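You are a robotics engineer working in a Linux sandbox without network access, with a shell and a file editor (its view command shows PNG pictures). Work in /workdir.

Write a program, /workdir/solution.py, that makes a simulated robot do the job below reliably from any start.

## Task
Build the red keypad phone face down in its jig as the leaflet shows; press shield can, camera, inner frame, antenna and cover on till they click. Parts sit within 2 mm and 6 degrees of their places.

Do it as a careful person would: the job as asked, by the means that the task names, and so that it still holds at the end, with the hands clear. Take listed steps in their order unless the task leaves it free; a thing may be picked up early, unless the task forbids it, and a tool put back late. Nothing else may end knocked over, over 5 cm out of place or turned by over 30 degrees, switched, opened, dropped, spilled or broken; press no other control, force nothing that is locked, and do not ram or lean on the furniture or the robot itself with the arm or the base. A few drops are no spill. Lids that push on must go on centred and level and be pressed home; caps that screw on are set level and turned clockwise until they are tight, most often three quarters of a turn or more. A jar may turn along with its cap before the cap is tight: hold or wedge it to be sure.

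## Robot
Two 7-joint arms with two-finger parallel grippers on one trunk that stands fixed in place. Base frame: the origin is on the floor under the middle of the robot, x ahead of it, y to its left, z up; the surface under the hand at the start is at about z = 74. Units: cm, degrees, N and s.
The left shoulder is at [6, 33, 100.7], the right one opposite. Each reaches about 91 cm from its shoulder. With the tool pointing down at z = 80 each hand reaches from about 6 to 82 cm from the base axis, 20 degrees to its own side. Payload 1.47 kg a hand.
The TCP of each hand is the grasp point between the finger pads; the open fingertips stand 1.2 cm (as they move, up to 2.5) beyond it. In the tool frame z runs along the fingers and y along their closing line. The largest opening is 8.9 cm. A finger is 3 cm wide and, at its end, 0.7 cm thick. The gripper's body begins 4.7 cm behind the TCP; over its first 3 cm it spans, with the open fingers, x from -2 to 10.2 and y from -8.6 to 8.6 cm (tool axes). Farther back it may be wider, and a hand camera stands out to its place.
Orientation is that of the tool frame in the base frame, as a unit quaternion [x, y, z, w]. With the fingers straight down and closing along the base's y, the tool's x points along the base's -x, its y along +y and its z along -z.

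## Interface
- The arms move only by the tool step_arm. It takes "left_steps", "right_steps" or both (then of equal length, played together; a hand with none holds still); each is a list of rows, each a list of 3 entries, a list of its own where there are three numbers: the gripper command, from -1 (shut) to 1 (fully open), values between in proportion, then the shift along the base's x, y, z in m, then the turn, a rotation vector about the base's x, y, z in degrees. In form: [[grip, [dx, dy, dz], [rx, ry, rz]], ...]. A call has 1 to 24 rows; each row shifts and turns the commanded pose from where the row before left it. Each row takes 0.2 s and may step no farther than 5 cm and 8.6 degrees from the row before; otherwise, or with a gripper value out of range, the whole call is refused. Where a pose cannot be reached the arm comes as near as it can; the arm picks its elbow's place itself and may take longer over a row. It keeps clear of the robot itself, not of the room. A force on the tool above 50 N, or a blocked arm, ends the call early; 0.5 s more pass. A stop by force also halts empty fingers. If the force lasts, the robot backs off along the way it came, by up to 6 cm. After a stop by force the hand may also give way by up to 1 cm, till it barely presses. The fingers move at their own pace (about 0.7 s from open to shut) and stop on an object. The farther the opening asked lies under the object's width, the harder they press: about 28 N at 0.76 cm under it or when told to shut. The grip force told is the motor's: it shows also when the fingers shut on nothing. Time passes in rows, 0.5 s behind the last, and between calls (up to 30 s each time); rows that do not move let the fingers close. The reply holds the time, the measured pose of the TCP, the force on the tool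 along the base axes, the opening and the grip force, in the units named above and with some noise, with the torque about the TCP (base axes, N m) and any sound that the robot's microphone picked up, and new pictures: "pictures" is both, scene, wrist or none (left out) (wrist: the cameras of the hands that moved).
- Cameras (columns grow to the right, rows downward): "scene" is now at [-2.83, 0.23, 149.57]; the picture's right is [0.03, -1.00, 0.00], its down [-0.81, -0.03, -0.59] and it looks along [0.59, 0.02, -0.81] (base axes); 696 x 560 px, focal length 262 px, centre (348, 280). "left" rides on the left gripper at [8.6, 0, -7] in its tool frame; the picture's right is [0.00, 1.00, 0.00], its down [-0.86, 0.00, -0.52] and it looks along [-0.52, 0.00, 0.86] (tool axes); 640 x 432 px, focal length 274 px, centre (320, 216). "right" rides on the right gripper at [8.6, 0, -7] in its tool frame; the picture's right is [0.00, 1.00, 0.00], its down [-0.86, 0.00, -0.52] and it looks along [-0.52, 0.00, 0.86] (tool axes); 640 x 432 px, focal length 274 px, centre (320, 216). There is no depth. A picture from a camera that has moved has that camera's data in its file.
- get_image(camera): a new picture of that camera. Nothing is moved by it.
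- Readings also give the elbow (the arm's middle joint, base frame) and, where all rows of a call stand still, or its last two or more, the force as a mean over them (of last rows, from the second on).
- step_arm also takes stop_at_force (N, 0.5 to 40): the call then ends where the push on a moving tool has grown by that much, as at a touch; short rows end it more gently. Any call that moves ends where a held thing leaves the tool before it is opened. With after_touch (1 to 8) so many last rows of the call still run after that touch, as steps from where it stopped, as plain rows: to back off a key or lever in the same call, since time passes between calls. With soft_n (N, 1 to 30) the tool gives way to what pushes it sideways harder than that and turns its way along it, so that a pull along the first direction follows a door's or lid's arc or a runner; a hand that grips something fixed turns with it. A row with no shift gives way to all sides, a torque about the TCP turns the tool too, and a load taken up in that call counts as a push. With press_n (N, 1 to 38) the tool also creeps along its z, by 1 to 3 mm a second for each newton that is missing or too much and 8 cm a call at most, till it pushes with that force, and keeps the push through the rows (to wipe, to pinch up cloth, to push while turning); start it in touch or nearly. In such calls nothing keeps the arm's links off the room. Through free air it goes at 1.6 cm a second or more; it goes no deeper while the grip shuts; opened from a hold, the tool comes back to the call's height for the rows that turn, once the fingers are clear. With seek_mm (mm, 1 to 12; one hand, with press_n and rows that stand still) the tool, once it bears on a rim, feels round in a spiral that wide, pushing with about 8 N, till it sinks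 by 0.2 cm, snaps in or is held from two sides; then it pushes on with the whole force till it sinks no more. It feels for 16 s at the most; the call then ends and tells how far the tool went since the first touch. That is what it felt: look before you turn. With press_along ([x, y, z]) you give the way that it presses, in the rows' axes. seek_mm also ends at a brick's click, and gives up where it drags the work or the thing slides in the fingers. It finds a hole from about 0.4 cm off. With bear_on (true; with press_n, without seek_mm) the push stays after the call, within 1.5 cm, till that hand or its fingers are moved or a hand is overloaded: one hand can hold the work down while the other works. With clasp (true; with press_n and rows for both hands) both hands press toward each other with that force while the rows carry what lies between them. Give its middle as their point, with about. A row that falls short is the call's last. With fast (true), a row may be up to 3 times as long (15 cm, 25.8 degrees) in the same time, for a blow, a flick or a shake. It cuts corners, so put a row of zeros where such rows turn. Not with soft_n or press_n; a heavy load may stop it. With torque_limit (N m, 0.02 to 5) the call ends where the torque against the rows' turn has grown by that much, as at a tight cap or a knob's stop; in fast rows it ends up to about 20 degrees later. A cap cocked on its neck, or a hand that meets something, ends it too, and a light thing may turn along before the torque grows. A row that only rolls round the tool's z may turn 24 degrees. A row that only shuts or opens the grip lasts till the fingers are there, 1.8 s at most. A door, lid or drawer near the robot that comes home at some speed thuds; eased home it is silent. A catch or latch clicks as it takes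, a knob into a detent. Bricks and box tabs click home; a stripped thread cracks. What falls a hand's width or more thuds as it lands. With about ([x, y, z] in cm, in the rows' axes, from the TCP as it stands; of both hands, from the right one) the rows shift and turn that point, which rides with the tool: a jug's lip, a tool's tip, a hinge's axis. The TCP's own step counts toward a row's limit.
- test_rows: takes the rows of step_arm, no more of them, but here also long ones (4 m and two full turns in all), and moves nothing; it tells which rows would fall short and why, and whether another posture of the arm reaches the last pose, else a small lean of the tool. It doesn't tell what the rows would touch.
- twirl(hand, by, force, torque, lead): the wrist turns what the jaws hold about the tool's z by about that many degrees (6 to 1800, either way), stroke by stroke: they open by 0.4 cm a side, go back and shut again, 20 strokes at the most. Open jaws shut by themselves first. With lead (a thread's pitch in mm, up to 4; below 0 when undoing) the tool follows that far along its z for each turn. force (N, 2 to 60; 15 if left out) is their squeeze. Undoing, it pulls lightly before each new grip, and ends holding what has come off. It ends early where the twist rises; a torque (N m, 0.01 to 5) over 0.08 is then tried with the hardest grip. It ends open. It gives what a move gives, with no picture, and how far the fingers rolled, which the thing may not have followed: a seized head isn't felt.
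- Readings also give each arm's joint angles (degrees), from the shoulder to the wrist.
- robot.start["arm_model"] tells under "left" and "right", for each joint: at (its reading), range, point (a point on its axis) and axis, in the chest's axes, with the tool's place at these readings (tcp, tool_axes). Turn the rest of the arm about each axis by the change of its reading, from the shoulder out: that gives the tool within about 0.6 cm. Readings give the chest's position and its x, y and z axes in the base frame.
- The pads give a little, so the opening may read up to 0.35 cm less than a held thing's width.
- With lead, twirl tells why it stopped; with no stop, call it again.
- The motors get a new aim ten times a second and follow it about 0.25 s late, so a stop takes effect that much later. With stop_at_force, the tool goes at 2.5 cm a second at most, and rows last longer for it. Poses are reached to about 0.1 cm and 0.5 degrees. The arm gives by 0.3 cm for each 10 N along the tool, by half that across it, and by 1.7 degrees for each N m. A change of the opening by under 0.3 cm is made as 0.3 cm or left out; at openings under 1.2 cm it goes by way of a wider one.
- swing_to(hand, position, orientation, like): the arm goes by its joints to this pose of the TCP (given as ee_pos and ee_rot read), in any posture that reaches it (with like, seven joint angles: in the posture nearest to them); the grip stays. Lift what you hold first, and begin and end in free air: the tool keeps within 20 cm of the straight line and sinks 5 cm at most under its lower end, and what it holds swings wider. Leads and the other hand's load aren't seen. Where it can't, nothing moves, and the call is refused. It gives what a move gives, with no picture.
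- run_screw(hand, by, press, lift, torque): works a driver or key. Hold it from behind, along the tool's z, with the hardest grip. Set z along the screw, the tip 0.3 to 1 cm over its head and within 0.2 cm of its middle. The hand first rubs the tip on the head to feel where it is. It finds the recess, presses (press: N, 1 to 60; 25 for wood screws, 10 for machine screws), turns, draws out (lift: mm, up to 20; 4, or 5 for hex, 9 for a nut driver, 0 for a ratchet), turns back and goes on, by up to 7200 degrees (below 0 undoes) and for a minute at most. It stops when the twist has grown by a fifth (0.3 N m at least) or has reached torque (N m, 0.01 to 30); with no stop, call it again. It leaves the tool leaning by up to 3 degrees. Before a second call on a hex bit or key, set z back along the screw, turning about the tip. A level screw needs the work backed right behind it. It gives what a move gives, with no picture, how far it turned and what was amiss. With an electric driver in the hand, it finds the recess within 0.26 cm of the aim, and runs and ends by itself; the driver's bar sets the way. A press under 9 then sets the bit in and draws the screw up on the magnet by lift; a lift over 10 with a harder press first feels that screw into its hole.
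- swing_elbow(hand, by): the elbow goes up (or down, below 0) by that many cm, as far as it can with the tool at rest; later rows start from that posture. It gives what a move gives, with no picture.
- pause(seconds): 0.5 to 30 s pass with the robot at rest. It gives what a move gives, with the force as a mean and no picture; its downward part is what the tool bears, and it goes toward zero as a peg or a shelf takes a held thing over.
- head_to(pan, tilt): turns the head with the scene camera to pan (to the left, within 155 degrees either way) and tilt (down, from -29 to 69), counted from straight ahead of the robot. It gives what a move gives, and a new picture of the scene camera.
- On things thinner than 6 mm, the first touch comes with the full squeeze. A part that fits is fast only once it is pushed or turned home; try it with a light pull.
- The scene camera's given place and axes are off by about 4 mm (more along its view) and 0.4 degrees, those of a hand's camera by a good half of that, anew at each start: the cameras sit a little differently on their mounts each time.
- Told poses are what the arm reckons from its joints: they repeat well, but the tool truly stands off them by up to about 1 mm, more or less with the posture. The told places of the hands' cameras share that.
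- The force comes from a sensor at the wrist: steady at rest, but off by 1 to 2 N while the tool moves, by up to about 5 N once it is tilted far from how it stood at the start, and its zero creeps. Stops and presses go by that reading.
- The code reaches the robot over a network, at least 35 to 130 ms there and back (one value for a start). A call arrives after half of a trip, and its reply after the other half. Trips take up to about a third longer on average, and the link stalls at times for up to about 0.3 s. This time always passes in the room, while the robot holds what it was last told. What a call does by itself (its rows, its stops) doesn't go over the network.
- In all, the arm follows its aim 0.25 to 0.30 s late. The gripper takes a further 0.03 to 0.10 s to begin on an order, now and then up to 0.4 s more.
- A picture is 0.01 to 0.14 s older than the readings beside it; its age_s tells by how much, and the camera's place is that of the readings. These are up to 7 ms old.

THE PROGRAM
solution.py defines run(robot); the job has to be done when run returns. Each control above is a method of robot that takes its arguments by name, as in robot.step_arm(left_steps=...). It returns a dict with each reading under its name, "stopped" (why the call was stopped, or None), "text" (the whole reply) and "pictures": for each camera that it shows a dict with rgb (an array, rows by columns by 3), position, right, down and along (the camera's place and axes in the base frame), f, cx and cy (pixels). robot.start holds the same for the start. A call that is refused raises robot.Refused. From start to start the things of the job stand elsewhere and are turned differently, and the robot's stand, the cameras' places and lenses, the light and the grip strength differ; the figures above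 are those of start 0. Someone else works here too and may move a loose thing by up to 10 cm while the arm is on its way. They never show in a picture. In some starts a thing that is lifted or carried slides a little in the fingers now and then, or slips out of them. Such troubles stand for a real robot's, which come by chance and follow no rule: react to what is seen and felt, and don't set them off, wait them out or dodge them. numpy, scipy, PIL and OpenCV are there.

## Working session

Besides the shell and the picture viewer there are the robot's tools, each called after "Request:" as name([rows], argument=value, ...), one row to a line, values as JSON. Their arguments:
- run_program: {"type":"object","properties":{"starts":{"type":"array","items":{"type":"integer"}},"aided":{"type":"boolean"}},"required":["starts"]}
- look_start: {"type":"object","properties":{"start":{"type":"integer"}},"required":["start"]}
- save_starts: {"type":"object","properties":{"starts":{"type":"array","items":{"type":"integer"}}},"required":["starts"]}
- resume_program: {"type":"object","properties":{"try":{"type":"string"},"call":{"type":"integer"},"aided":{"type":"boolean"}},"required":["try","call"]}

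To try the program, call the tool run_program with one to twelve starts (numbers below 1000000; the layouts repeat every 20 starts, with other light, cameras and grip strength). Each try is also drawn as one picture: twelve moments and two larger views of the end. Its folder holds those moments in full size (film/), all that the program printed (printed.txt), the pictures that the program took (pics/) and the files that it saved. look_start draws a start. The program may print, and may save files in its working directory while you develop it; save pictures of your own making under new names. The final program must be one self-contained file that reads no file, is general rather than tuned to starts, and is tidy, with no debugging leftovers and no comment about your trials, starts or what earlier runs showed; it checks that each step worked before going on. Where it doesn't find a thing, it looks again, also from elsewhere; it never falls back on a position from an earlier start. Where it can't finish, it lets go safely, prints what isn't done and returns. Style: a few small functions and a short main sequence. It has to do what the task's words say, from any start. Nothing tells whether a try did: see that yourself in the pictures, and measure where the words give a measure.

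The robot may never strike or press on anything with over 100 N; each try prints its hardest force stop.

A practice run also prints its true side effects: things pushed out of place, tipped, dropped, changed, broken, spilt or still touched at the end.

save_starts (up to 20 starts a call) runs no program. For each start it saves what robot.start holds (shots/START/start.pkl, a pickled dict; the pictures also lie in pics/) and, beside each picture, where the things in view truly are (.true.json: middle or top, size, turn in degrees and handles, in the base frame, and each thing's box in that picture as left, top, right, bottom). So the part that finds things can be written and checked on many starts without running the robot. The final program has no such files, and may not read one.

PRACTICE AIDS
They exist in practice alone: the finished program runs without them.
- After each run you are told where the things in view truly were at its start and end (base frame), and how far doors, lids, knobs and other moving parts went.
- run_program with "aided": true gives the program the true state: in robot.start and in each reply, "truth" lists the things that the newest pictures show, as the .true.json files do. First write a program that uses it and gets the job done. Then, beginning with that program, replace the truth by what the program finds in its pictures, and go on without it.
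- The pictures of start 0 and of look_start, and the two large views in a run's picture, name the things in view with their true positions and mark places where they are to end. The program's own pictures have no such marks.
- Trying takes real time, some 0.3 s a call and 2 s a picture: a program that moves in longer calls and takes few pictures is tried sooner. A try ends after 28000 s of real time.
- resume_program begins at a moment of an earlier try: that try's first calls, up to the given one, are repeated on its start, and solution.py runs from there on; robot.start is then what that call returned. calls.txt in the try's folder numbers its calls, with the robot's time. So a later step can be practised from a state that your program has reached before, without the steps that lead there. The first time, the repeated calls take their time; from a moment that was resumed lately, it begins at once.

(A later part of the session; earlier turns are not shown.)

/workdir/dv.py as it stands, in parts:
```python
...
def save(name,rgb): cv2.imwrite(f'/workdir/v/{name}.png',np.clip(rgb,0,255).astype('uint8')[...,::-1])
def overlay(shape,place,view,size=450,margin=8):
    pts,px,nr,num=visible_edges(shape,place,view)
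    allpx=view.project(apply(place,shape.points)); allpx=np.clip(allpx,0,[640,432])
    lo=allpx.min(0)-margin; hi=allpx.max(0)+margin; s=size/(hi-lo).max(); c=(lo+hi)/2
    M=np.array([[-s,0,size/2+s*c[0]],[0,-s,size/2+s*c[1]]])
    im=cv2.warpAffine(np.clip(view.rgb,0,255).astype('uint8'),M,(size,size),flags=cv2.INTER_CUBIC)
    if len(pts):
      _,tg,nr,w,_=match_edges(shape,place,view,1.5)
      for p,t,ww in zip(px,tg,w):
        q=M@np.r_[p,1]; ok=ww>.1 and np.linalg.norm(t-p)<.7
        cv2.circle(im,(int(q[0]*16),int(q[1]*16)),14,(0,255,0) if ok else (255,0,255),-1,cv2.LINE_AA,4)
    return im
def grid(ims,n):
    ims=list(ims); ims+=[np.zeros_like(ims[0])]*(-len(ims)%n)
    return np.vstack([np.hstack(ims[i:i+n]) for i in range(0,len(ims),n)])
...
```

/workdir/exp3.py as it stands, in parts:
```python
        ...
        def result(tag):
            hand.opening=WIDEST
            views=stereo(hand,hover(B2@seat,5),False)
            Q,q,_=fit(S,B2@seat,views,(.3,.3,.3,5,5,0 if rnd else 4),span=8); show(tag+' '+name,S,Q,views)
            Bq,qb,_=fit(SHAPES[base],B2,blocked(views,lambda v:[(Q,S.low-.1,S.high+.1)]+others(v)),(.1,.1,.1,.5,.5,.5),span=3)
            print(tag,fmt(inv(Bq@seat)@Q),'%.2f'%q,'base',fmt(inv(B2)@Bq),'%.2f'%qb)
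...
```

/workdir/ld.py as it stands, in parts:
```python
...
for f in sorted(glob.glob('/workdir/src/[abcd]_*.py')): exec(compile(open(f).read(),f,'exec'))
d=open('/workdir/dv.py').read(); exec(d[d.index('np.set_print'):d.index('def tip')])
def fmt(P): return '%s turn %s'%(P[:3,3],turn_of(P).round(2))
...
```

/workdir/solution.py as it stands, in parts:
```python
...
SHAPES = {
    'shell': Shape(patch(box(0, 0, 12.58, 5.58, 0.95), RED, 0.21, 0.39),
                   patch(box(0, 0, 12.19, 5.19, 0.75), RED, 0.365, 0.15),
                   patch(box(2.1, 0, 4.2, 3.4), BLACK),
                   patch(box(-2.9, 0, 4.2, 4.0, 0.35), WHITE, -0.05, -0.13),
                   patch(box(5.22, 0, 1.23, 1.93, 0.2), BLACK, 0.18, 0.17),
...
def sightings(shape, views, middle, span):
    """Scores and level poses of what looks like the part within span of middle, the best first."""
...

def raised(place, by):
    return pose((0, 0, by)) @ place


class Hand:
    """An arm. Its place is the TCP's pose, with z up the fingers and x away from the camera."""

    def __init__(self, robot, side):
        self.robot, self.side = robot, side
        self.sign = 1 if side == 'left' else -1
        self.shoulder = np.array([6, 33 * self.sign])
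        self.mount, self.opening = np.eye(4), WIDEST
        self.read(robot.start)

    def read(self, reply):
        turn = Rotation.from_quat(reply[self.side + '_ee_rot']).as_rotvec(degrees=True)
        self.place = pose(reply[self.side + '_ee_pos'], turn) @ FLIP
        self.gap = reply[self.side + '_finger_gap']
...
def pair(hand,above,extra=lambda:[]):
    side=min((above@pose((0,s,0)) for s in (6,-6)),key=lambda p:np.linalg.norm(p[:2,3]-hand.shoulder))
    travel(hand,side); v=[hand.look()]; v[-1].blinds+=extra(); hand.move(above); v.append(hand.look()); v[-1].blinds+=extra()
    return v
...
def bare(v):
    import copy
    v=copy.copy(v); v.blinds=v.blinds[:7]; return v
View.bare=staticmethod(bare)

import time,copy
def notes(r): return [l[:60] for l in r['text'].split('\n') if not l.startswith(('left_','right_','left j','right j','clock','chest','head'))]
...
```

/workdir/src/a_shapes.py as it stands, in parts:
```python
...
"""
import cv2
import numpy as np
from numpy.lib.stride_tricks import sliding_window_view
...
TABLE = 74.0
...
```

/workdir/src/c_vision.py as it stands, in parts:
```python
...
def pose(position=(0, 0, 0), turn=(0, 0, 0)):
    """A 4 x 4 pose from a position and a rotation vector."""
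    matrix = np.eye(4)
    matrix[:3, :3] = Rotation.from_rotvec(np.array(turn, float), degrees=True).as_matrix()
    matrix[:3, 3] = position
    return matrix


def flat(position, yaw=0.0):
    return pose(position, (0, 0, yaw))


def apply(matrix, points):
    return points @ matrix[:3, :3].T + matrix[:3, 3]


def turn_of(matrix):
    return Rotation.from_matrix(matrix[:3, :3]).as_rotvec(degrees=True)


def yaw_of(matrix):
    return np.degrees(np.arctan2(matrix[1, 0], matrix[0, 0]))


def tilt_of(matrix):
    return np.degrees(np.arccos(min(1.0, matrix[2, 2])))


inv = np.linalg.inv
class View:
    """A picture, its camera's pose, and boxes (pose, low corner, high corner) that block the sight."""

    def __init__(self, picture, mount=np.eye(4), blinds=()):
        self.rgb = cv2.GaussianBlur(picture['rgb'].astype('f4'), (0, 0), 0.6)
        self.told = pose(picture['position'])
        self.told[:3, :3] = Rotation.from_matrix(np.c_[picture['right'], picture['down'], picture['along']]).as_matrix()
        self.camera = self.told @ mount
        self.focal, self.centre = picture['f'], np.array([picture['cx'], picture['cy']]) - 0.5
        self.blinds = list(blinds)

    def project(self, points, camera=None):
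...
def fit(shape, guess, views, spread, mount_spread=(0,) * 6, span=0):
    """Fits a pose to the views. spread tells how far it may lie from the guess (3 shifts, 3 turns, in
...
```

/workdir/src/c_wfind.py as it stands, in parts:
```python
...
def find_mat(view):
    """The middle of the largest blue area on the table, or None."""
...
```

```bash
cd /workdir && cat > src/d_hand.py <<'EOF'


# ---------------------------------------------------------------- a hand

WIDEST, REACH = 8.9, 70
FLIP = pose(turn=(0, 180, 0))
POSTURE = [30, -10, -10, 112, -3, 78, -120]


class Trouble(Exception):
    """Something did not go as planned."""


def finger_length(gap):
    """How far the fingertips stand beyond the TCP."""
    return np.interp(gap, (0, 2, 3, 4, 5, 5.6, 7, 8.9), (2.46, 2.55, 2.52, 2.45, 2.33, 2.24, 1.92, 1.25))


class Hand:
    """An arm. Its place is the TCP's pose, with z up the fingers and x away from the camera."""

    def __init__(self, robot, side):
        self.robot, self.side = robot, side
        self.sign = 1 if side == 'left' else -1
        self.mount, self.opening, self.held_width = np.eye(4), WIDEST, 0
        self.phone = None
        self.read(robot.start)

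    def read(self, reply):
        turn = Rotation.from_quat(reply[self.side + '_ee_rot']).as_rotvec(degrees=True)
        self.place = pose(reply[self.side + '_ee_pos'], turn) @ FLIP
        self.gap = reply[self.side + '_finger_gap']
        if self.gap < self.held_width - 0.3:
            self.held_width = 0
            raise Trouble('it slipped out of the fingers')
        return reply

    def stretch(self, place):
        """How far a place lies from the shoulder, seen from above."""
        return np.hypot(place[0, 3] - 6, place[1, 3] - 33 * self.sign)

    def terms(self, place):
        """Position, yaw within the wrist's range, and lean."""
        yaw = self.sign * ((self.sign * yaw_of(place) + 70) % 360 - 70)
        return np.r_[place[:3, 3], yaw, turn_of(flat((0, 0, 0), -yaw) @ place)]

    def rows(self, targets, stride):
        """Rows that lead from the present place through the targets."""
        rows, before = [], self.place
        for target in targets:
            one, other = self.terms(before), self.terms(target)
            count = 1 + int(max(np.linalg.norm((other - one)[:3]) / stride, np.linalg.norm((other - one)[3:]) / 8))
            for terms in np.linspace(one, other, count + 1)[1:]:
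                place = flat(terms[:3], terms[3]) @ pose(turn=terms[4:])
                rows.append([2 * self.opening / WIDEST - 1, list((place - before)[:3, 3] / 100),
                             list(turn_of(place @ inv(before)))])
                before = place
        return rows

    def move(self, *targets, stride=4.0, rest=1, **options):
        rows = self.rows(list(targets) + [targets[-1]] * rest, stride)
        for first in range(0, len(rows), 24):
            reply = self.read(self.robot.step_arm(**{self.side + '_steps': rows[first:first + 24]}, **options))
            if reply['stopped']:
                if 'stop_at_force' not in options: log('   STOPPED', reply['stopped'])  #dev
                break
        return reply

    def swing(self, target):
        """Goes by the joints, which brings the arm into its usual posture."""
        self.move(at_least(self.place, TABLE + 18))
        quaternion = Rotation.from_matrix((target @ FLIP)[:3, :3]).as_quat()
        self.read(self.robot.swing_to(hand=self.side, position=list(target[:3, 3]), orientation=list(quaternion),
                                      like=POSTURE))

    def park(self):
        self.swing(flat((42, 48 * self.sign, TABLE + 26), 60 * self.sign))

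    def travel(self, target):
        """Goes up, across and down to the target."""
        level = max(TABLE + 6.8, target[2, 3])
        self.move(at_least(self.place, level), at_least(target, level), target)
        if not self.is_at(target):
            log('   SHORT', fmt(inv(target) @ self.place))  #dev
            self.swing(at_least(target, TABLE + 18))
            self.move(target)
        if not self.is_at(target):
            raise Trouble('the hand could not get there')

    def is_at(self, target):
        miss = inv(target) @ self.place
        return np.linalg.norm(miss[:3, 3]) < 0.6 and np.linalg.norm(turn_of(miss)) < 3

    def settle(self, target, within=0.02, tries=10):
        """Lands on the target again and again, until it is hit that closely."""
        self.move(target)
        for attempt in range(tries):
            if np.abs((target - self.place)[:3, 3] / (1, 1, 2)).max() <= within * (1 + attempt / tries):
                break
            self.move(raised(target, 0.3), target)

    def lower(self, target):
        """Goes slowly down to the target, and tells whether it touched something on the way."""
        return bool(self.move(target, stride=0.2, stop_at_force=2.5)['stopped'])

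    def feel(self, by=1.8):
        """Goes down till it bears lightly on something, and tells how high the fingertips are then."""
        if not self.lower(raised(self.place, -by)):
            raise Trouble('nothing was felt under the fingers')
        self.move(self.place, rest=3, press_n=4)
        return self.tip_height()

    def tip_height(self):
        return self.place[2, 3] - finger_length(self.gap)

    def grip(self, opening):
        self.opening, self.held_width = np.clip(opening, 0, WIDEST), 0
        return self.move(self.place)

    def look(self):
        """A view from the hand's camera, in which the fingers block the sight."""
        picture = self.move(self.place, rest=0, pictures='wrist')['pictures'][self.side]
        tip, half = finger_length(self.gap), self.gap / 2
        blinds = [(self.place, np.array([-3, -9, 4.5]), np.array([3, 9, 20]))]
        for side in (self.place, self.place @ flat((0, 0, 0), 180)):
            blinds += [(side, np.array([-1.6, half - 0.1, -tip - 0.1]), np.array([1.6, half + 0.9, 3])),
                       (side, np.array([-1.6, half, 1.5 - tip]), np.array([1.6, half + 1.6, 6])),
                       (side, np.array([-1.8, half - 1, 4 - tip]), np.array([1.8, 9, 6]))]
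        return View(picture, self.mount, blinds, self.place)

    def stereo(self, above, farthest):
        """Views from beside a place, where x stays under farthest, and from the place itself."""
        sides = [above @ pose((x, y * self.sign, 0)) for x in (4.5, 0, -4) for y in (5, -5)]
        side = min(sides, key=lambda place: max(0, self.stretch(place) - REACH, place[0, 3] - farthest))
        views = []
        for place in (side, above):
            self.travel(place)
            views.append(self.look())
        return views
EOF
python - <<'EOF'
s=open('/workdir/src/c_vision.py').read()
s=s.replace('''def apply(matrix''','''def raised(place, by):
    return pose((0, 0, by)) @ place


def at_least(place, height):
    return raised(place, max(0, height - place[2, 3]))


def upright(place):
    return flat(place[:3, 3], yaw_of(place))


def apart(one, other):
    return np.linalg.norm((one - other)[:2, 3])


def apply(matrix''',1)
s=s.replace("def __init__(self, picture, mount=np.eye(4), blinds=()):","def __init__(self, picture, mount=np.eye(4), blinds=(), hand=None):")
s=s.replace("""        self.blinds = list(blinds)
""","""        self.blinds, self.hand = list(blinds), hand

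    def behind(self, things):
        \"\"\"The same view, with these shapes at their places blocking the sight as well.\"\"\"
        view = copy.copy(self)
        view.blinds = self.blinds + [(place, shape.low - 0.1, shape.high + 0.1) for shape, place in things]
        return view

    def from_hand(self):
        \"\"\"The same view in the frame of the hand that took it.\"\"\"
        view, back = copy.copy(self), inv(self.hand)
        view.camera, view.blinds = back @ self.camera, [(back @ place, *box) for place, *box in self.blinds]
        return view
""")
open('/workdir/src/c_vision.py','w').write(s)
s=open('/workdir/src/a_shapes.py').read()
s=s.replace("import cv2\n","import copy\nfrom collections import namedtuple\n\nimport cv2\n",1)
open('/workdir/src/a_shapes.py','w').write(s)
EOF
cat > src/e_bench.py <<'EOF'


# ---------------------------------------------------------------- the leaflet

# A part's top goes to seat in the frame of its base. The jaws take it turned by turn, off its middle by offset,
# and with their tips depth under its top. Held at the end of its way down, it is at most entered above its seat.
Step = namedtuple('Step', 'name base seat turn offset depth entered clicks')
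STEPS = [Step('keymat', 'shell', (-2.9, 0, 0.28), 0, (0, 0), 0.45, None, False),
         Step('screen', 'shell', (2.1, 0, 0.33), 90, (0, 0), 0.45, None, False),
         Step('earpiece', 'shell', (5.22, 0, 0.37), 0, (0, 0), 0.32, None, False),
         Step('main board', 'shell', (0, 0, 0.52), 0, (0, 0), 0.48, 0.55, False),
         Step('shield can', 'main board', (-3.8, 0, 0.3), 0, (0, 0), 0.3, 0.17, True),
         Step('camera', 'main board', (4.1, 0, 0.59), 0, (0, 0), 0.36, 0.18, True),
         Step('sim card', 'main board', (0.8, 0, 0.09), 0, (0, 0), 0.45, None, False),
         Step('motor', 'main board', (3.9, -1.7, 0.65), 90, (0, -0.6), 0.4, 0.1, False),
         Step('inner frame', 'main board', (0, 0, 0.45), 0, (0, 0), 0.38, 0.17, True),
         Step('antenna', 'inner frame', (5.36, -0.36, 0.45), 0, (0, 0), 0.3, 0.17, True),
         Step('loudspeaker', 'inner frame', (-4.4, 0.4, 0.42), 0, (0, 0), 0.3, 0.17, False),
         Step('battery', 'inner frame', (0.05, 0, 0.5), 0, (0, 0), 0.34, 0.19, False),
         Step('cover', 'inner frame', (0, 0, 0.72), 0, (0, 0), 0.8, 0.15, True)]


# ---------------------------------------------------------------- the work place

SURVEYS = ([(-10, 19), (5, 19), (-10, -19), (5, -19)],
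           [(-14, 5), (-3, 31), (9, 10), (-14, -5), (-3, -31), (9, -10)])


class Bench:
    """The two hands, the mat, where the parts lay at first, and where those in the phone now sit."""

    def __init__(self, robot):
        self.hands, self.active = (Hand(robot, 'left'), Hand(robot, 'right')), None
        for hand in self.hands:
            hand.park()
        self.mat = look_for_mat(robot)
        self.first_places, self.seats = {}, {'shell': np.eye(4)}
        self.views = self.survey(SURVEYS[0])
        for name in sorted(SHAPES, key=lambda name: name == 'camera'):
            for place in self.candidates(name, self.views)[:1]:
                self.first_places[name] = place

    def use(self, hand):
        """Gets the other hand out of the way."""
        if self.active not in (None, hand):
            self.active.park()
        self.active = hand
        return hand

    def hand_for(self, *places):
        return self.use(min(self.hands, key=lambda hand: max(hand.stretch(place) for place in places)))

    def survey(self, spots):
        views = []
        for x, y in spots:
            hand = self.use(self.hands[y < 0])
            hand.opening = WIDEST
            hand.travel(flat((min(self.mat[0] + x, 62), self.mat[1] + y, TABLE + 19)))
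            views.append(hand.look())
        return views

    def surveys(self):
        """The pictures at hand, then new ones, then some from elsewhere."""
        yield self.views
        for spots in SURVEYS:
            self.views = self.survey(spots)
            yield self.views

    def candidates(self, name, views):
        """Where the views may show the part. What lies where another part was found counts for less."""
        def taken(place):
            return any((np.abs(inv(other) @ place)[:2, 3] < SHAPES[other_name].size / 2 + 0.3).all()
                       for other_name, other in self.first_places.items() if other_name != name)

        level = TABLE + 1.0 - SHAPES[name].low[2]
        ranked = [(score - 0.4 * taken(place), place) for score, place in sightings(SHAPES[name], views, level)]
        return [place for score, place in sorted(ranked, key=lambda pair: -pair[0]) if score > 0.25]

    def stereo(self, above):
        return self.active.stereo(above, farthest=self.mat[0] + 14)


def look_for_mat(robot):
    for pan, tilt in ((0, 50), (0, 38), (25, 50), (-25, 50)):
        middle = find_mat(View(robot.head_to(pan=pan, tilt=tilt)['pictures']['scene']))
        if middle is not None:
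            return middle
    raise Trouble('the mat was not found')


def calibrate(bench, hand, shell):
    """Measures the empty shell with this hand, and with it how the camera sits on the hand."""
    shape, views = SHAPES['shell'], []
    bench.use(hand)
    for x, y, yaw in ((0, 4, 0), (0, -4, 0), (4, 0, 0), (3, 3, 90), (-3, 3, 90)):
        hand.travel(flat(shell[:3, 3] + (x, y * hand.sign, 5.5), yaw * hand.sign))
        views.append(hand.look())
    shell = fit(shape, shell, views, (0.5, 0.5, 0.3, 0, 0, 3), (0.2, 0.2, 0.2, 0.3, 0.3, 0.3), span=16)[0]
    hand.opening = 4.6
    hand.travel(raised(shell, 4.2))
    shell[2, 3] = hand.feel(2.5) - shape.high[2]
    hand.move(raised(hand.place, 2))
    for span in (14, 6, 3, 0):
        shell, share, change = fit(shape, shell, views, (0.5, 0.5, 0, 0, 0, 3), (0.2,) * 3 + (0.3,) * 3, span)
        hand.mount = hand.mount @ change
        for view in views:
            view.camera = view.told @ hand.mount
        log('cal', hand.side, fmt(shell), '%.2f' % share, fmt(hand.mount))  #dev
    hand.phone, hand.opening = shell, WIDEST
    return share > 0.7


def find_phone(bench):
    for views in bench.surveys():
        for shell in bench.candidates('shell', views)[:1]:
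            if all(calibrate(bench, hand, shell) for hand in bench.hands[::-1]):
                return
    raise Trouble('the shell was not found')
EOF
cat > src/f_steps.py <<'EOF'


# ---------------------------------------------------------------- picking a part up


def width_of(step):
    return SHAPES[step.name].size[0 if step.turn else 1]


def grasp_for(hand, step, part):
    """The hand's pose in the frame of the part, the way round that suits the wrist."""
    grasp = flat((*step.offset, finger_length(width_of(step)) - step.depth), step.turn * hand.sign)
    inward = np.degrees(np.arctan2(33 - hand.sign * part[1, 3], part[0, 3] - 6))
    if hand.sign * yaw_of(part @ grasp) < min(-inward - 10, -15):
        return grasp @ flat((0, 0, 0), 180)
    return grasp


def least_turned(shape, place):
    """The pose nearest to straight ahead among those that look the same."""
    yaw, period = yaw_of(place), shape.symmetry or 1e-6
    return place @ flat((0, 0, 0), (yaw + period / 2) % period - period / 2 - yaw)


def measure(bench, step, rough):
    """Looks closely at a loose part, and follows it if it has been moved. Returns its pose or None."""
    shape = SHAPES[step.name]
    for _ in range(3):
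        rough = least_turned(shape, rough)
        hand = bench.hand_for(rough, bench.active.phone @ bench.seats[step.base] @ flat(step.seat))
        hand.opening = WIDEST
        views = bench.stereo(raised(rough @ grasp_for(hand, step, rough), 3))
        near = [place for place in bench.candidates(step.name, views) if apart(place, rough) < 14]
        if not near:
            return None
        expected, rough = rough, near[0]
        if apart(rough, expected) < 3:
            break
        log('   MOVED', fmt(expected), fmt(rough))  #dev
    tilt, yaw = 4 * (step.name == 'cover'), 5 * bool(shape.symmetry)
    starts = [raised(rough, z) @ flat((0, 0, 0), turn) for z in (-0.4, 0.3)
              for turn in (0, 180)[:1 + (shape.symmetry == 360)]]
    place = max((fit(shape, start, views, (0.5, 0.5, 0.5, tilt, tilt, yaw), span=10) for start in starts),
                key=lambda result: result[1])[0]
    place, share, _ = fit(shape, place, views, (0.5, 0.5, 0.5, tilt, tilt, yaw), span=2)
    log('found', hand.side, fmt(place), '%.2f' % share, truth(step.name)); show('found ' + step.name, shape, place, views)  #dev
    return least_turned(shape, place) if share > 0.55 else None


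def find(bench, step):
    for views in bench.surveys():
        for rough in bench.candidates(step.name, views)[:2]:
            part = measure(bench, step, rough)
            if part is not None:
                return part
    raise Trouble('it was not found')


def pick(hand, step, part):
    """Takes the part, after letting it find its middle between the jaws. Returns its pose in the hand."""
    width, grasp = width_of(step), part @ grasp_for(hand, step, part)
    hand.opening = width + 0.7
    hand.travel(raised(grasp, 1.5))
    if hand.lower(grasp):
        raise Trouble('something was in the way of the fingers')
    hand.settle(grasp, within=0.03, tries=5)
    held = inv(hand.place) @ part
    for opening in (0.1, -0.8, 0.35, -0.8):
        hand.grip(width + opening)
    log('gap', hand.gap, width, fmt(held))  #dev
    if abs(hand.gap - width) > 0.3:
        raise Trouble('the fingers missed it')
    hand.held_width = width
    hand.move(raised(hand.place, 1.5), stride=0.8)
    return held


# ---------------------------------------------------------------- putting it in


def measure_base(bench, step, views, span=4):
    """The pose of what the part goes onto, which the parts above it partly hide."""
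    phone, names = bench.active.phone, list(bench.seats)
    above = [(SHAPES[name], phone @ bench.seats[name]) for name in names[names.index(step.base) + 1:]]
    views = [view.behind(above) for view in views]
    base, share, _ = fit(SHAPES[step.base], phone @ bench.seats[step.base], views, (0.2, 0.2, 0, 0, 0, 1), span=span)
    log('  base', fmt(inv(phone @ bench.seats[step.base]) @ base), '%.2f' % share, 'free', fmt(inv(base) @ fit(SHAPES[step.base], base, views, (0.2, 0.2, .2, 1, 1, 1))[0]))  #dev
    show('base ' + step.name, SHAPES[step.base], base, views)  #dev
    if share < 0.4:
        raise Trouble('the phone was not where it had been')
    bench.active.phone = base @ inv(bench.seats[step.base])
    return base


def aim(bench, step, held):
    """Measures part and seat in the same pictures. Returns the hand's pose that brings them together."""
    hand, shape = bench.active, SHAPES[step.name]
    views = bench.stereo(raised(hand.phone @ bench.seats[step.base] @ flat(step.seat) @ inv(held), 2.6))
    tilt = 2 if shape.size.max() > 4 else 0.7
    was = held  #dev
    held, share, _ = fit(shape, held, [view.from_hand() for view in views],
                         (0.2, 0.1, 0.015, tilt, tilt, 1 * bool(shape.symmetry)), span=6)
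    log('held', fmt(inv(was) @ held), '%.2f' % share, 'free', fmt(inv(was) @ fit(shape, held, [view.from_hand() for view in views], (.2, .2, .2, 4, 4, 1 * bool(shape.symmetry)))[0]))  #dev
    show('held ' + step.name, shape, held, [view.from_hand() for view in views])  #dev
    if share < 0.45:
        raise Trouble('it was not seen in the fingers')
    base = measure_base(bench, step, [view.behind([(shape, view.hand @ held)]) for view in views])
    return base @ flat(step.seat) @ ERR(step) @ inv(held)


def circle(hand, radius):
    """Rubs round in a widening spiral and back to the middle, pressing lightly."""
    middle, turns = hand.place, np.arange(1, 23) * np.pi / 4
    radii = np.minimum(1, 0.4 + turns / 12) * radius
    hand.move(*[pose((r * np.cos(turn), r * np.sin(turn), 0)) @ middle for r, turn in zip(radii, turns)], middle,
              press_n=4)


def put(hand, step, target):
    """Lowers the part as far as it goes, feeling for the way in if need be, and lets go."""
    def height():
        return hand.place[2, 3] - target[2, 3]

    hand.settle(raised(target, 1.1 if step.name == 'main board' else 0.8))
    hand.feel()
    log('down', '%.2f' % height(), (hand.place - target)[:2, 3])  #dev
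    if step.entered is None:
        hand.settle(raised(target, height() + 0.06))
    else:
        for radius in (0.15, 0.25):
            if height() > step.entered:
                circle(hand, radius)
                log('circle', radius, '%.2f' % height(), (hand.place - target)[:2, 3])  #dev
        hand.move(raised(hand.place, 0.03))
    reply = hand.grip(width_of(step) + 0.4)
    log('open', '%.2f' % height(), (hand.place - target)[:2, 3], notes(reply))  #dev
    hand.move(raised(hand.place, 1.5), stride=0.7)


def inspect(bench, step):
    """The seat's pose, and the part's pose in its frame."""
    hand, shape = bench.active, SHAPES[step.name]
    seat = hand.phone @ bench.seats[step.base] @ flat(step.seat)
    hand.opening = WIDEST
    views = bench.stereo(raised(upright(seat), 5))
    part, share, _ = fit(shape, raised(seat, 0.05), views, (0.3, 0.3, 0.15, 4, 4, 4 * bool(shape.symmetry)), span=8)
    show('seat ' + step.name, shape, part, views)  #dev
    if step.name not in ('inner frame', 'cover'):
        seat = measure_base(bench, step, [view.behind([(shape, part)]) for view in views]) @ flat(step.seat)
    log('LOOK', fmt(inv(seat) @ part), '%.2f' % share, truth(step.name))  #dev
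    if share < 0.45:
        raise Trouble('it was not seen in its place')
    return seat, inv(seat) @ part


def touch_top(hand, step, part):
    """Sets the shut fingertips on the part, and tells how high they are then."""
    hand.opening = 0
    top = raised(flat(part[:3, 3]), SHAPES[step.name].high[2] + finger_length(0))
    hand.move(raised(top, 2.5), raised(top, 0.6), rest=2)
    return hand.feel() - SHAPES[step.name].high[2]


def stroke(hand, step, off):
    """Draws the part with the fingertips towards its seat, and farther towards where it dips in."""
    dip = off[2, :2] * SHAPES[step.name].size
    way = -(off[:2, 3] + 0.5 * dip)
    way = way * (1 + (0.2 if np.linalg.norm(dip) > 0.1 else 0.08) / np.linalg.norm(way))
    end = pose((*way, 0)) @ hand.place @ flat((0, 0, 0), -yaw_of(off))
    hand.move(end, stride=0.05, rest=2, press_n=4)
    return way


def press_home(hand):
    for force in (20, 28, 35):
        reply = hand.move(hand.place, rest=6, press_n=force)
        log('press', force, '%.2f' % hand.tip_height(), notes(reply))  #dev
        if 'snap' in reply['text']:
            return True
    return False
EOF
cat > dev.py <<'EOF'


import time
np.set_printoptions(precision=2,suppress=True,linewidth=200)
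TRUE={'keymat':'white keymat','screen':'small screen','earpiece':'gold earpiece','main board':'green main board','shield can':'shield can','camera':'square camera','sim card':'yellow sim card','motor':'blue vibration motor','inner frame':'grey inner frame','antenna':'orange antenna','loudspeaker':'round loudspeaker','battery':'white battery pack','cover':'red battery cover','shell':'red face shell'}
DEV=dict(n=0,calls=0,truth={},t0=time.time(),err=0,rng=None)
def fmt(P): return '[%.2f %.2f %.2f|%.1f %.1f %.1f]'%(*P[:3,3],*turn_of(P))
def notes(r): return [l[:70] for l in r['text'].split('\n') if l.startswith(('heard','stopped'))] or ''
def log(*a):
    with open('log.txt','a') as f: print('%4d'%DEV['calls'],*a,file=f)
def truth(name):
    t=DEV['truth'].get(TRUE[name])
    return '' if t is None else 'T%s y%d t%d %s'%(t['centre'],(t['yaw']+270)%360-180,t['tilt'],t['foot_top_z'])
def show(tag,shape,place,views):
    cv2.imwrite('o%04d_%s.jpg'%(DEV['calls'],tag.replace(' ','_')),np.hstack([overlay(shape,place,v,360) for v in views])[...,::-1])
def ERR(step):
    e=DEV['err']
    if not e: return np.eye(4)
    E=flat((*DEV['rng'].uniform(-e,e,2),0)); log('err',fmt(E)); return E
class Spy:
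    def __init__(self,robot):
        self.robot=robot; self.start=robot.start; self.Refused=robot.Refused
        DEV['rng']=np.random.default_rng(int(abs(robot.start['left_ee_pos'][0]*1000)))
    def __getattr__(self,name):
        def call(**k):
            r=getattr(self.robot,name)(**k); DEV['calls']+=1
            if r.get('truth') and r.get('pictures'): DEV['truth']={t['name']:t for t in r['truth']}
            if 'heard' in r['text']: log('   heard',notes(r))
            return r
        return call
EOF
cat > exp6.py <<'EOF'

def run(robot):
    robot=Spy(robot); DEV['err']=.1
    bench=Bench(robot); find_phone(bench)
    for step in STEPS:
        log('=====',step.name,round(time.time()-DEV['t0']))
        try:
            for attempt in range(3):
                try:
                    part=find(bench,step); hand=bench.active
                    held=pick(hand,step,part); target=aim(bench,step,held); break
                except Trouble as t:
                    log('TROUBLE',t)
                    if bench.active.held_width or attempt==2: raise
                    bench.active.move(raised(bench.active.place,3))
            put(hand,step,target)
            for k in range(4):
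                seat,off=inspect(bench,step)
                h=touch_top(hand,step,seat@off)-seat[2,3]; log('FEEL %.2f'%h)
                t=DEV['truth'].get(TRUE[step.name])
                if k==3 or ((t['tilt']<1 if t else tilt_of(off)<2) and h<(.07+.15*step.clicks)): break
                w=stroke(hand,step,off); log('STROKE',w,'%.2f'%(hand.tip_height()-SHAPES[step.name].high[2]-seat[2,3]))
                hand.move(raised(hand.place,1.5),stride=.7)
            if step.clicks:
                press_home(hand); hand.move(raised(hand.place,.8),stride=.4); log('AFTER %.2f'%(hand.feel()-SHAPES[step.name].high[2]-seat[2,3]))
            hand.move(raised(hand.place,1.5),stride=.7)
            bench.seats[step.name]=bench.seats[step.base]@flat(step.seat)
        except Trouble as t:
            log('GAVE UP',t); print('gave up',step.name,t); break
    bench.active.park()
EOF
cat > build.py <<'EOF'
import sys,glob,re
src=''.join(open(f).read() for f in sorted(glob.glob('/workdir/src/[a-%s]_*.py'%(sys.argv[1]))))
if len(sys.argv)>2:
    d=open('/workdir/dv.py').read(); src+='\n'+d[d.index('def overlay'):d.index('def grid')]
    for f in sys.argv[2:]: src+=open(f).read()
else:
    src=''.join(l for l in src.splitlines(True) if not l.rstrip().endswith('#dev')).replace(' @ ERR(step)','')
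open('/workdir/solution.py','w').write(src)
EOF
python build.py f dev.py exp6.py && python -c "import solution" && python -m pyflakes solution.py 2>&1 | head
```

```text
python3.13: No module named pyflakes
```

Request:
run_program(starts=[21,22,32,38], aided=true)

```text
start 21: the program ran to its end; ended at 1263 s after 799 calls; force stops 0; side effects: none; picture: runs/014_start21/film.png
truly, at the start (base frame, cm): gold earpiece middle [52.0, -19.5, 75.5], turned -90.0 degrees; small screen middle [41.0, 17.5, 75.5], turned -90.0 degrees; white keymat middle [43.0, -11.5, 75.5], turned -90.0 degrees; green main board middle [54.5, 17.5, 75.5], turned -90.0 degrees; blue vibration motor middle [59.0, -19.5, 75.6], turned -90.0 degrees; yellow sim card middle [44.5, -20.0, 75.3], turned -90.0 degrees; round loudspeaker middle [52.0, -11.5, 75.5], turned -90.0 degrees; white battery pack middle [41.0, 9.0, 75.5], turned -90.0 degrees; shield can middle [59.0, -11.5, 75.2], turned -90.0 degrees; square camera middle [56.2, -26.7, 75.0], turned 30.0 degrees; grey inner frame middle [54.5, 9.0, 75.0], turned -90.0 degrees; orange antenna middle [59.0, -27.0, 75.5], turned -90.0 degrees; red battery cover middle [60.8, 29.0, 75.4], turned 78.0 degrees; blue job board middle [50.0, -1.0, 75.9], turned -90.0 degrees; red face shell middle [54.0, -1.0, 75.9], turned -90.0 degrees; keypad phone leaflet middle [80.7, -6.4, 87.3], turned -96.0 degrees
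truly, at the end (base frame, cm): red battery cover middle [54.1, -1.0, 76.4], turned -90.0 degrees; white usb lead middle [58.7, 60.3, 74.2]; white wide usb plug middle [56.6, 69.8, 74.4], turned 0.0 degrees

start 22: the program ran to its end; ended at 628 s after 393 calls; force stops 0; side effects: none; picture: runs/014_start22/film.png
truly, at the start (base frame, cm): gold earpiece middle [47.0, -24.5, 75.5], turned -90.0 degrees; small screen middle [36.0, 12.5, 75.5], turned -90.0 degrees; white keymat middle [38.0, -16.5, 75.5], turned -90.0 degrees; green main board middle [49.5, 12.5, 75.5], turned -90.0 degrees; blue vibration motor middle [54.0, -24.5, 75.6], turned -90.0 degrees; yellow sim card middle [39.5, -25.0, 75.3], turned -90.0 degrees; round loudspeaker middle [47.0, -16.5, 75.5], turned -90.0 degrees; white battery pack middle [36.0, 4.0, 75.5], turned -90.0 degrees; shield can middle [54.0, -16.5, 75.2], turned -90.0 degrees; square camera middle [33.7, -8.9, 75.0], turned -37.0 degrees; grey inner frame middle [49.5, 4.0, 75.0], turned -90.0 degrees; orange antenna middle [54.0, -32.0, 75.5], turned -90.0 degrees; red battery cover middle [46.4, 26.0, 75.4], turned 180.0 degrees; red face shell middle [49.0, -6.0, 75.9], turned -90.0 degrees; blue job board middle [45.0, -6.0, 75.9], turned -90.0 degrees
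truly, at the end (base frame, cm): green main board middle [49.1, -5.9, 76.0], turned -90.0 degrees; blue vibration motor middle [54.0, -24.5, 75.6], turned -90.0 degrees; yellow sim card middle [39.5, -25.0, 75.3], turned -90.0 degrees; round loudspeaker middle [47.0, -16.5, 75.5], turned -90.0 degrees; white battery pack middle [36.0, 4.0, 75.5], turned -90.0 degrees; shield can middle [45.3, -5.9, 76.1], turned -90.0 degrees; square camera middle [53.1, -5.9, 76.5], turned 0.0 degrees; grey inner frame middle [49.5, 4.0, 75.0], turned -90.0 degrees; orange antenna middle [54.0, -32.0, 75.5], turned -90.0 degrees; red battery cover middle [46.4, 26.0, 75.4], turned 180.0 degrees; white usb lead middle [53.7, 55.3, 74.2]; white wide usb plug middle [51.6, 64.8, 74.4], turned 0.0 degrees; white small usb plug middle [55.8, 64.7, 74.4], turned 0.0 degrees
gave up camera it was not found

start 32: the program ran to its end; ended at 1019 s after 651 calls; force stops 0; side effects: none; picture: runs/014_start32/film.png
truly, at the start (base frame, cm): gold earpiece middle [42.0, -24.5, 75.5], turned -90.0 degrees; small screen middle [31.0, 12.5, 75.5], turned -90.0 degrees; white keymat middle [33.0, -16.5, 75.5], turned -90.0 degrees; green main board middle [44.5, 12.5, 75.5], turned -90.0 degrees; blue vibration motor middle [49.0, -24.5, 75.6], turned -90.0 degrees; yellow sim card middle [34.5, -25.0, 75.3], turned -90.0 degrees; round loudspeaker middle [42.0, -16.5, 75.5], turned -90.0 degrees; white battery pack middle [31.0, 4.0, 75.5], turned -90.0 degrees; shield can middle [49.0, -16.5, 75.2], turned -90.0 degrees; square camera middle [31.3, -28.1, 75.0], turned 76.0 degrees; grey inner frame middle [44.5, 4.0, 75.0], turned -90.0 degrees; orange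 antenna middle [49.0, -32.0, 75.5], turned -90.0 degrees; red battery cover middle [39.1, 24.9, 75.4], turned -141.0 degrees; red face shell middle [44.0, -6.0, 75.9], turned -90.0 degrees; blue job board middle [40.0, -6.0, 75.9], turned -90.0 degrees; keypad phone leaflet middle [70.7, -11.7, 87.3], turned -90.0 degrees
truly, at the end (base frame, cm): red battery cover middle [44.1, -5.9, 76.4], turned -90.0 degrees; white usb lead middle [48.7, 55.3, 74.2]; white wide usb plug middle [46.6, 64.8, 74.4], turned 0.0 degrees; white small usb plug middle [50.8, 64.7, 74.4], turned 0.0 degrees

start 38: the program ran to its end; ended at 1227 s after 776 calls; force stops 0; side effects: none; picture: runs/014_start38/film.png
truly, at the start (base frame, cm): gold earpiece middle [42.0, -19.5, 75.5], turned -90.0 degrees; small screen middle [31.0, 17.5, 75.5], turned -90.0 degrees; white keymat middle [33.0, -11.5, 75.5], turned -90.0 degrees; green main board middle [44.5, 17.5, 75.5], turned -90.0 degrees; blue vibration motor middle [49.0, -19.5, 75.6], turned -90.0 degrees; yellow sim card middle [34.5, -20.0, 75.3], turned -90.0 degrees; round loudspeaker middle [42.0, -11.5, 75.5], turned -90.0 degrees; white battery pack middle [31.0, 9.0, 75.5], turned -90.0 degrees; shield can middle [49.0, -11.5, 75.2], turned -90.0 degrees; square camera middle [39.7, -15.6, 75.0], turned -101.0 degrees; grey inner frame middle [44.5, 9.0, 75.0], turned -90.0 degrees; orange antenna middle [49.0, -27.0, 75.5], turned -90.0 degrees; red battery cover middle [41.8, 30.1, 75.4], turned -72.0 degrees; red face shell middle [44.0, -1.0, 75.9], turned -90.0 degrees; blue job board middle [40.0, -1.0, 75.9], turned -90.0 degrees; keypad phone leaflet middle [70.5, 4.0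, 87.3], turned -95.0 degrees
truly, at the end (base frame, cm): round loudspeaker middle [39.7, -0.6, 76.6], turned -91.0 degrees; white battery pack middle [44.1, -0.9, 76.7], turned -90.0 degrees; grey inner frame middle [44.1, -1.0, 76.3], turned -90.0 degrees; red battery cover middle [41.8, 30.1, 75.4], turned -72.0 degrees; white usb lead middle [48.7, 60.3, 74.2]; white wide usb plug middle [46.6, 69.8, 74.4], turned 0.0 degrees; white small usb plug middle [50.8, 69.7, 74.4], turned 0.0 degrees
gave up cover it was not found
```

```bash
cd /workdir && cat > lg.py <<'EOF'
import sys,re,glob
pat=sys.argv[2] if len(sys.argv)>2 else '.'
for f in sorted(glob.glob('/workdir/runs/%s/log.txt'%sys.argv[1])):
    print('#',f.split('/')[-2])
    for l in open(f):
        if re.search(pat,l):
            l=re.sub(r'\s+',' ',l.strip()).replace('[ ','[').replace(' ]',']').replace(', ',' '); l=re.sub(r'(?<![\d.])0\.(?=\d)','.',l); l=l.replace('-.00','0').replace('.00','0').replace('-.0 ','0 ').replace('|.0 .0 ','|')
            print(l[:150] if len(sys.argv)>3 or '=====' in l else l.split(' ',1)[1][:150])
EOF
python lg.py 014_start21
```

```text
# 014_start21
cal right [53.89 -.91 75.34|.2] .87 [.01 .08 -.18|-.3 .1 .0]
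cal right [53.89 -.91 75.34|.2] .87 [.01 .08 -.18|-.3 .1 .0]
cal right [53.89 -.91 75.34|.2] .87 [.01 .08 -.18|-.3 .1 .0]
cal right [53.89 -.91 75.34|.2] .87 [.01 .08 -.18|-.3 .1 .0]
cal left [54.02 -.93 75.34|.1] .58 [-.12 -.17 .52|.7 .1 .2]
cal left [53.99 -.92 75.34|.1] .85 [-.06 -.43 .75|-.2 -.2 .0]
cal left [53.99 -.92 75.34|.1] .85 [-.05 -.43 .75|-.3 -.2 .0]
cal left [53.99 -.92 75.34|.1] .85 [-.05 -.43 .75|-.3 -.2 .0]
45 ===== keymat 138
found right [42.92 -11.44 75.74|.2] .89 T[43.0 -11.5 75.5] y0 t0 [75.3 75.8]
gap 4.47 4.48 [.03 .01 -1.95|.1 -.1 -.1]
held [0 -.03 0|0 .0 .3] .99 free [0 -.03 0|0 .1 .3]
base [.02 .03 0|-.0] .84 free [-.01 -.01 .05|-.2 .1 -.0]
err [-.09 -.02 0|.0]
down .52 [-.01 .02]
open .52 [-.03 0.]
base [-.01 -.01 0|-.0] .85 free [0 0 .02|-.1 0 -.0]
LOOK [-.05 -.01 .12|.3 2.1 -.5] .91 T[51.1 -1.0 75.5] y-1 t2 [75.2 75.9]
FEEL -.04
STROKE [.34 -.01] -.01
base [.02 0 0|-.0] .84 free [-.01 0 .04|.1 0 .0]
LOOK [.05 .03 .02|.3 -.2 -.0] .93 T[51.2 -.9 75.5] y0 t0 [75.2 75.7]
FEEL 0
96 ===== screen 258
found left [40.96 17.56 75.60|.1] .94 T[41.0 17.5 75.5] y0 t0 [75.3 75.6]
gap 4.61 4.6 [0 0 -1.92|.4 .3 -90.4]
held [-.01 .02 0|.4 .5 .3] .98 free [-.02 .02 -.01|.4 .5 .3]
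base [.03 .03 0|-.0] .79 free [0 0 -.01|-.1 -.1 -.0]
err [.04 -.03 0|.0]
down .43 [0. -.01]
open .49 [-.03 -.01]
base [-.01 -.01 0|-.1] .81 free [0 0 -.03|.1 -.2 .0]
LOOK [0 -.03 .13|-3.8 -.4 1.1] .91 T[56.1 -1.0 75.7] y1 t4 [75.4 76.0]
FEEL .12
STROKE [-.03 .35] .01
base [-.02 -.01 0|.0] .80 free [.01 0 -.05|.1 -.2 .0]
LOOK [0 .03 -.02|-.3 -.4 -.0] .93 T[56.1 -.9 75.6] y0 t0 [75.4 75.7]
FEEL -.02
156 ===== earpiece 433
found right [51.96 -19.39 75.59|-.0] .88 T[52.0 -19.5 75.5] y0 t0 [75.3 75.7]
gap 1.59 1.59 [-.02 -.02 -2.25|-.1 -.3 .1]
held [.02 -.02 0|.2 .2 -.3] .99 free [.07 -.02 -.07|.4 -.1 -.2]
base [-.01 -.01 0|.0] .92 free [-.01 0 -.01|-.3 -.2 -.0]
err [-.06 -.06 0|.0]
down .29 [.1 .05]
open .34 [-.01 -.02]
base [.02 0 0|.1] .90 free [-.01 0 0|-.1 -.1 -.0]
LOOK [-.09 -.06 .16|-.4 -1.4 .3] .89 T[59.2 -1.0 75.8] y1 t0 [75.6 76.0]
FEEL .01
203 ===== main board 553
found left [54.46 17.56 75.38|.0] .92 T[54.5 17.5 75.5] y0 t0 [75.3 75.7]
gap 4.99 5.0 [-.03 0 -1.86|.0]
held [-.02 .02 0|.8 -.2 -.0] .89 free [-.02 .03 0|.8 -.2 -.0]
base [.04 .02 0|.1] .69 free [-.01 .01 .03|.7 0 .0]
err [.08 0 0|.0]
down .26 [-.07 0.]
open .08 [.03 0.]
base [-.02 -.02 0|.0] .88 free [0 0 0|.5 -.2 .0]
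LOOK [.02 -.01 .03|-.7 .1 -.0] .86 T[54.1 -1.0 76.0] y0 t0 [75.8 76.2]
FEEL -.22
238 ===== shield can 653
found right [58.96 -11.38 75.32|.2] .86 T[59.0 -11.5 75.2] y0 t0 [75.1 75.4]
gap 2.99 3.0 [0 0 -2.24|-.1 -.5 .2]
held [-.05 -.04 -.01|.2 .0 -.2] .99 free [-.02 -.04 -.03|.2 -.2 -.1]
base [.05 0 0|.0] .93 free [-.01 .02 .02|2.0 .0 .3]
err [.09 .01 0|.0]
down .16 [-.01 .08]
open .17 [-.04 .06]
base [.02 .06 0|-.2] .89 free [-.01 0 .02|.4 .1 .0]
LOOK [.02 -.01 .12|0 .1 .3] .96 T[50.3 -.9 76.2] y0 t0 [76.0 76.3]
FEEL .08
heard ['heard: snap']
press 20 76.09 ['heard: snap']
AFTER -.02
282 ===== camera 786
found right [56.18 -26.61 75.17|30.0] .80 T[56.2 -26.7 75.0] y120 t0 [74.6 75.5]
gap 1.16 1.185 [-.02 .01 -2.17|.2 0 -179.9]
held [.03 0 0|0 -.1 .0] .61 free [-.08 .08 -.18|-.4 8.7 .0]
base [-.02 -.01 0|.1] .89 free [.03 -.01 .04|-2.7 -.3 .3]
err [-.07 -.04 0|.0]
down .07 [.04 .05]
open .08 [.06 .04]
base [0 -.01 0|-.3] .84 free [-.01 0 .02|1.9 -.1 .1]
LOOK [.01 .01 .17|-.1 1.4 .2] .76 T[58.2 -.9 76.5] y90 t0 [76.0 76.9]
FEEL .08
heard ['heard: snap']
press 20 76.68 ['heard: snap']
AFTER -.02
320 ===== sim card 909
found right [44.47 -19.94 75.40|.2] .94 T[44.5 -20.0 75.3] y0 t0 [75.3 75.4]
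gap 2.49 2.5 [0 -.01 -2.03|.1 -.1 -.0]
held [-.04 -.02 .01|-.1 -2.2 -.2] .97 free [-.09 -.02 .06|-.6 -2.6 -.7]
base [0 .03 0|.2] .86 free [0 0 .02|.9 .0 .1]
err [-.03 .01 0|.0]
down .62 [.06 .01]
open .64 [.02 -.02]
base [.05 0 0|.0] .81 free [-.01 -.01 .06|.7 .2 .1]
LOOK [.02 -.01 .06|.4 -1.6 .4] .93 T[54.9 -.9 76.0] y0 t0 [75.9 76.0]
FEEL -.04
363 ===== motor 1042
found right [58.97 -19.40 75.89|.4] 10 T[59.0 -19.5 75.6] y0 t0 [75.3 75.9]
gap 1.48 1.5 [-.63 -.02 -2.13|.3 .1 90.0]
held [.02 .01 -.01|-.4 .0 .1] .99 free [.02 -.05 -.08|-1.1 .0 .1]
base [.01 -.02 0|.1] .69 free [0 0 .05|-1.7 .2 .1]
err [-.01 .07 0|.0]
down .37 [.06 0.]
circle .15 .39 [.07 -.01]
circle .25 .39 [.02 -.06]
open .45 [-.01 -.05]
base [-.04 0 0|-.1] .91 free [0 -.01 .06|-.1 0 .0]
LOOK [-.04 -.16 .10|-2.9 -.8 -1.1] .78 T[58.0 -2.6 76.4] y-1 t26 [75.9 76.8]
FEEL .19
STROKE [.04 .26] .22
base [.02 .02 0|.2] .94 free [0 0 .02|-.1 -.1 -.0]
LOOK [.04 -.15 .06|-2.5 -1.8 -.5] .79 T[58.0 -2.6 76.4] y0 t24 [75.9 76.8]
FEEL .16
STROKE [-.08 .24] .21
base [-.01 0 0|-.0] .92 free [0 0 .01|-.1 -.1 -.0]
LOOK [.07 -.16 .02|-1.0 -.7 -.4] .79 T[58.0 -2.6 76.4] y1 t23 [75.9 76.8]
FEEL .16
STROKE [-.11 .24] .20
base [-.06 0 0|-.0] .88 free [-.01 -.01 .03|-.3 -.3 -.1]
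LOOK [.01 -.03 0|-.6 -1.8 -.2] .91 T[57.9 -2.6 76.2] y1 t0 [75.9 76.6]
FEEL -.06
427 ===== inner frame 1287
found left [54.50 9.10 75.04|.0] .99 T[54.5 9.0 75.0] y0 t0 [74.6 75.4]
gap 5.08 5.1 [.01 .01 -1.97|.3 .2 .3]
held [.04 0 .01|0 -.5 -.2] .89 free [.04 0 .01|0 -.5 -.2]
base [.07 .02 0|-.9] .57 free [-.04 .05 .06|-2.3 .4 .6]
err [.08 .10 0|.0]
down .39 [.03 -.02]
circle .15 .20 [-.04 -.1]
circle .25 .19 [-.03 -.09]
open .09 [.06 .03]
LOOK [0 .05 .20|.3 -.2 .9] .90 T[54.1 -.9 76.4] y0 t0 [76.1 76.8]
FEEL .18
press 20 76.42
heard ['heard: snap']
press 28 76.31 ['heard: snap']
AFTER .04
470 ===== antenna 1457
found right [590 -26.89 75.73|.2] 10 T[59.1 -27.0 75.5] y0 t0 [75.3 75.8]
gap 2.61 2.58 [.02 .04 -2.23|.0 .1 -.1]
TROUBLE it slipped out of the fingers
found right [59.06 -26.90 75.71|.9] 10 T[59.1 -27.0 75.5] y1 t0 [75.3 75.8]
gap 2.61 2.58 [-.03 -.01 -2.18|.1 0 -.0]
held [.05 -.03 0|-.5 -.5 1.0] .99 free [.03 -.03 .02|-.8 -.8 .8]
base [.11 -.08 0|.0] .87 free [-.03 -.01 .09|0 0 -.0]
err [.06 .05 0|.0]
down .13 [0. -.03]
open .04 [-.06 -.04]
base [.01 .05 0|.1] .85 free [-.03 -.01 .09|-.2 -.1 -.0]
LOOK [.03 -.03 .21|-.6 -.6 -1.1] .97 T[59.5 -1.3 76.8] y-1 t0 [76.5 77.0]
FEEL .15
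press 20 76.83
heard ['heard: snap']
press 28 76.75 ['heard: snap']
AFTER .05
536 ===== loudspeaker 1634
found right [52.01 -11.38 75.68|.0] .91 T[52.1 -11.5 75.5] y0 t0 [75.3 75.7]
gap 2.0 1.92 [.04 .03 -2.23|.1 -.1 .3]
held [.01 -.06 0|1.0 .4 -.0] .97 free [-.02 -.06 .03|1.6 .7 .0]
base [-.01 .05 0|-.0] .82 free [-.02 -.01 .07|-1.1 -.6 -.4]
err [.08 .08 0|.0]
down .25 [.03 .08]
circle .15 .25 [.04 .13]
circle .25 .24 [-.02 .06]
open .25 [-.02 .06]
base [.01 -.02 0|-.1] .75 free [-.02 0 .06|-.6 -.4 -.2]
LOOK [-.01 .07 .21|7.2 -1.1 .1] .86 T[49.7 -.4 76.8] y1 t8 [76.4 77.1]
FEEL .05
STROKE [-.02 -.39] .06
base [.08 -.03 0|.0] .76 free [-.08 -.01 .08|-.6 -.4 -.1]
LOOK [-.09 -.07 .09|-.1 .5 -.0] .94 T[49.7 -.6 76.6] y3 t0 [76.4 76.9]
FEEL .07
588 ===== battery 1794
found right [40.94 9.08 75.76|.2] 10 T[41.1 9.0 75.5] y0 t0 [75.3 75.8]
gap 3.6 3.58 [.02 -.02 -2.18|-.2 .3 .1]
held [-.01 -.02 -.01|-.1 .1 .0] .90 free [.01 -.02 -.04|-.1 -.1 -.0]
base [-.09 .01 0|.2] .79 free [-.03 -.01 .09|-.5 -.3 -.2]
err [-.07 .02 0|.0]
down .34 [.08 .08]
circle .15 .32 [-0. .04]
circle .25 .06 [-.05 -.03]
open .06 [-.04 -.01]
base [-.01 0 0|-.2] .70 free [-.03 .03 .08|-2.2 -.4 -.2]
LOOK [-.04 0 .04|.1 -.3 .0] .95 T[54.1 -.9 76.7] y0 t0 [76.4 76.9]
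FEEL .05
629 ===== cover 1924
found left [60.81 29.07 76.02|.6 .1 -12.0] .48 T[60.9 29.0 75.4] y168 t0 [74.6 76.1]
found left [60.83 29.08 76.04|.2 .2 -12.0] .48 T[60.9 29.0 75.4] y168 t0 [74.6 76.1]
found left [60.84 29.07 76.05|.2 .1 -12.0] .48 T[60.9 29.0 75.4] y168 t0 [74.6 76.1]
TROUBLE it was not found
found left [61.02 29.16 76.09|2.9 5.3 169.3] .51 T[60.9 29.0 75.4] y168 t0 [74.6 76.1]
found left [60.83 29.07 76.03|.4 .1 -12.0] .48 T[60.9 29.0 75.4] y168 t0 [74.6 76.1]
found left [60.82 29.09 76.04|.1 .2 -12.0] .48 T[60.9 29.0 75.4] y168 t0 [74.6 76.1]
TROUBLE it was not found
found left [60.82 29.08 76.04|.2 .1 -12.0] .48 T[60.9 29.0 75.4] y168 t0 [74.6 76.1]
found left [60.83 29.08 76.04|.5 .1 -12.0] .49 T[60.9 29.0 75.4] y168 t0 [74.6 76.1]
found left [60.81 28.98 76.07|-.3 -1.9 166.7] .69 T[60.9 29.0 75.4] y168 t0 [74.6 76.1]
gap 5.6 5.58 [-.01 -.01 -1.44|0 .1 -.4]
held [-.07 .01 -.06|1.3 -.1 .4] .98 free [-.06 .01 -.08|1.3 -.2 .4]
base [-.01 -.01 0|.7] .95 free [-.03 .04 .11|.8 -.1 .1]
err [-.06 -.05 0|.0]
down .14 [.07 .03]
open -.06 [-.06 .01]
LOOK [.03 -.02 .15|.3 -.3 .4] .98 T[54.1 -1.0 76.5] y0 t0 [75.7 77.2]
FEEL .14
heard ['heard: snap']
press 20 770 ['heard: snap']
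AFTER .01
```

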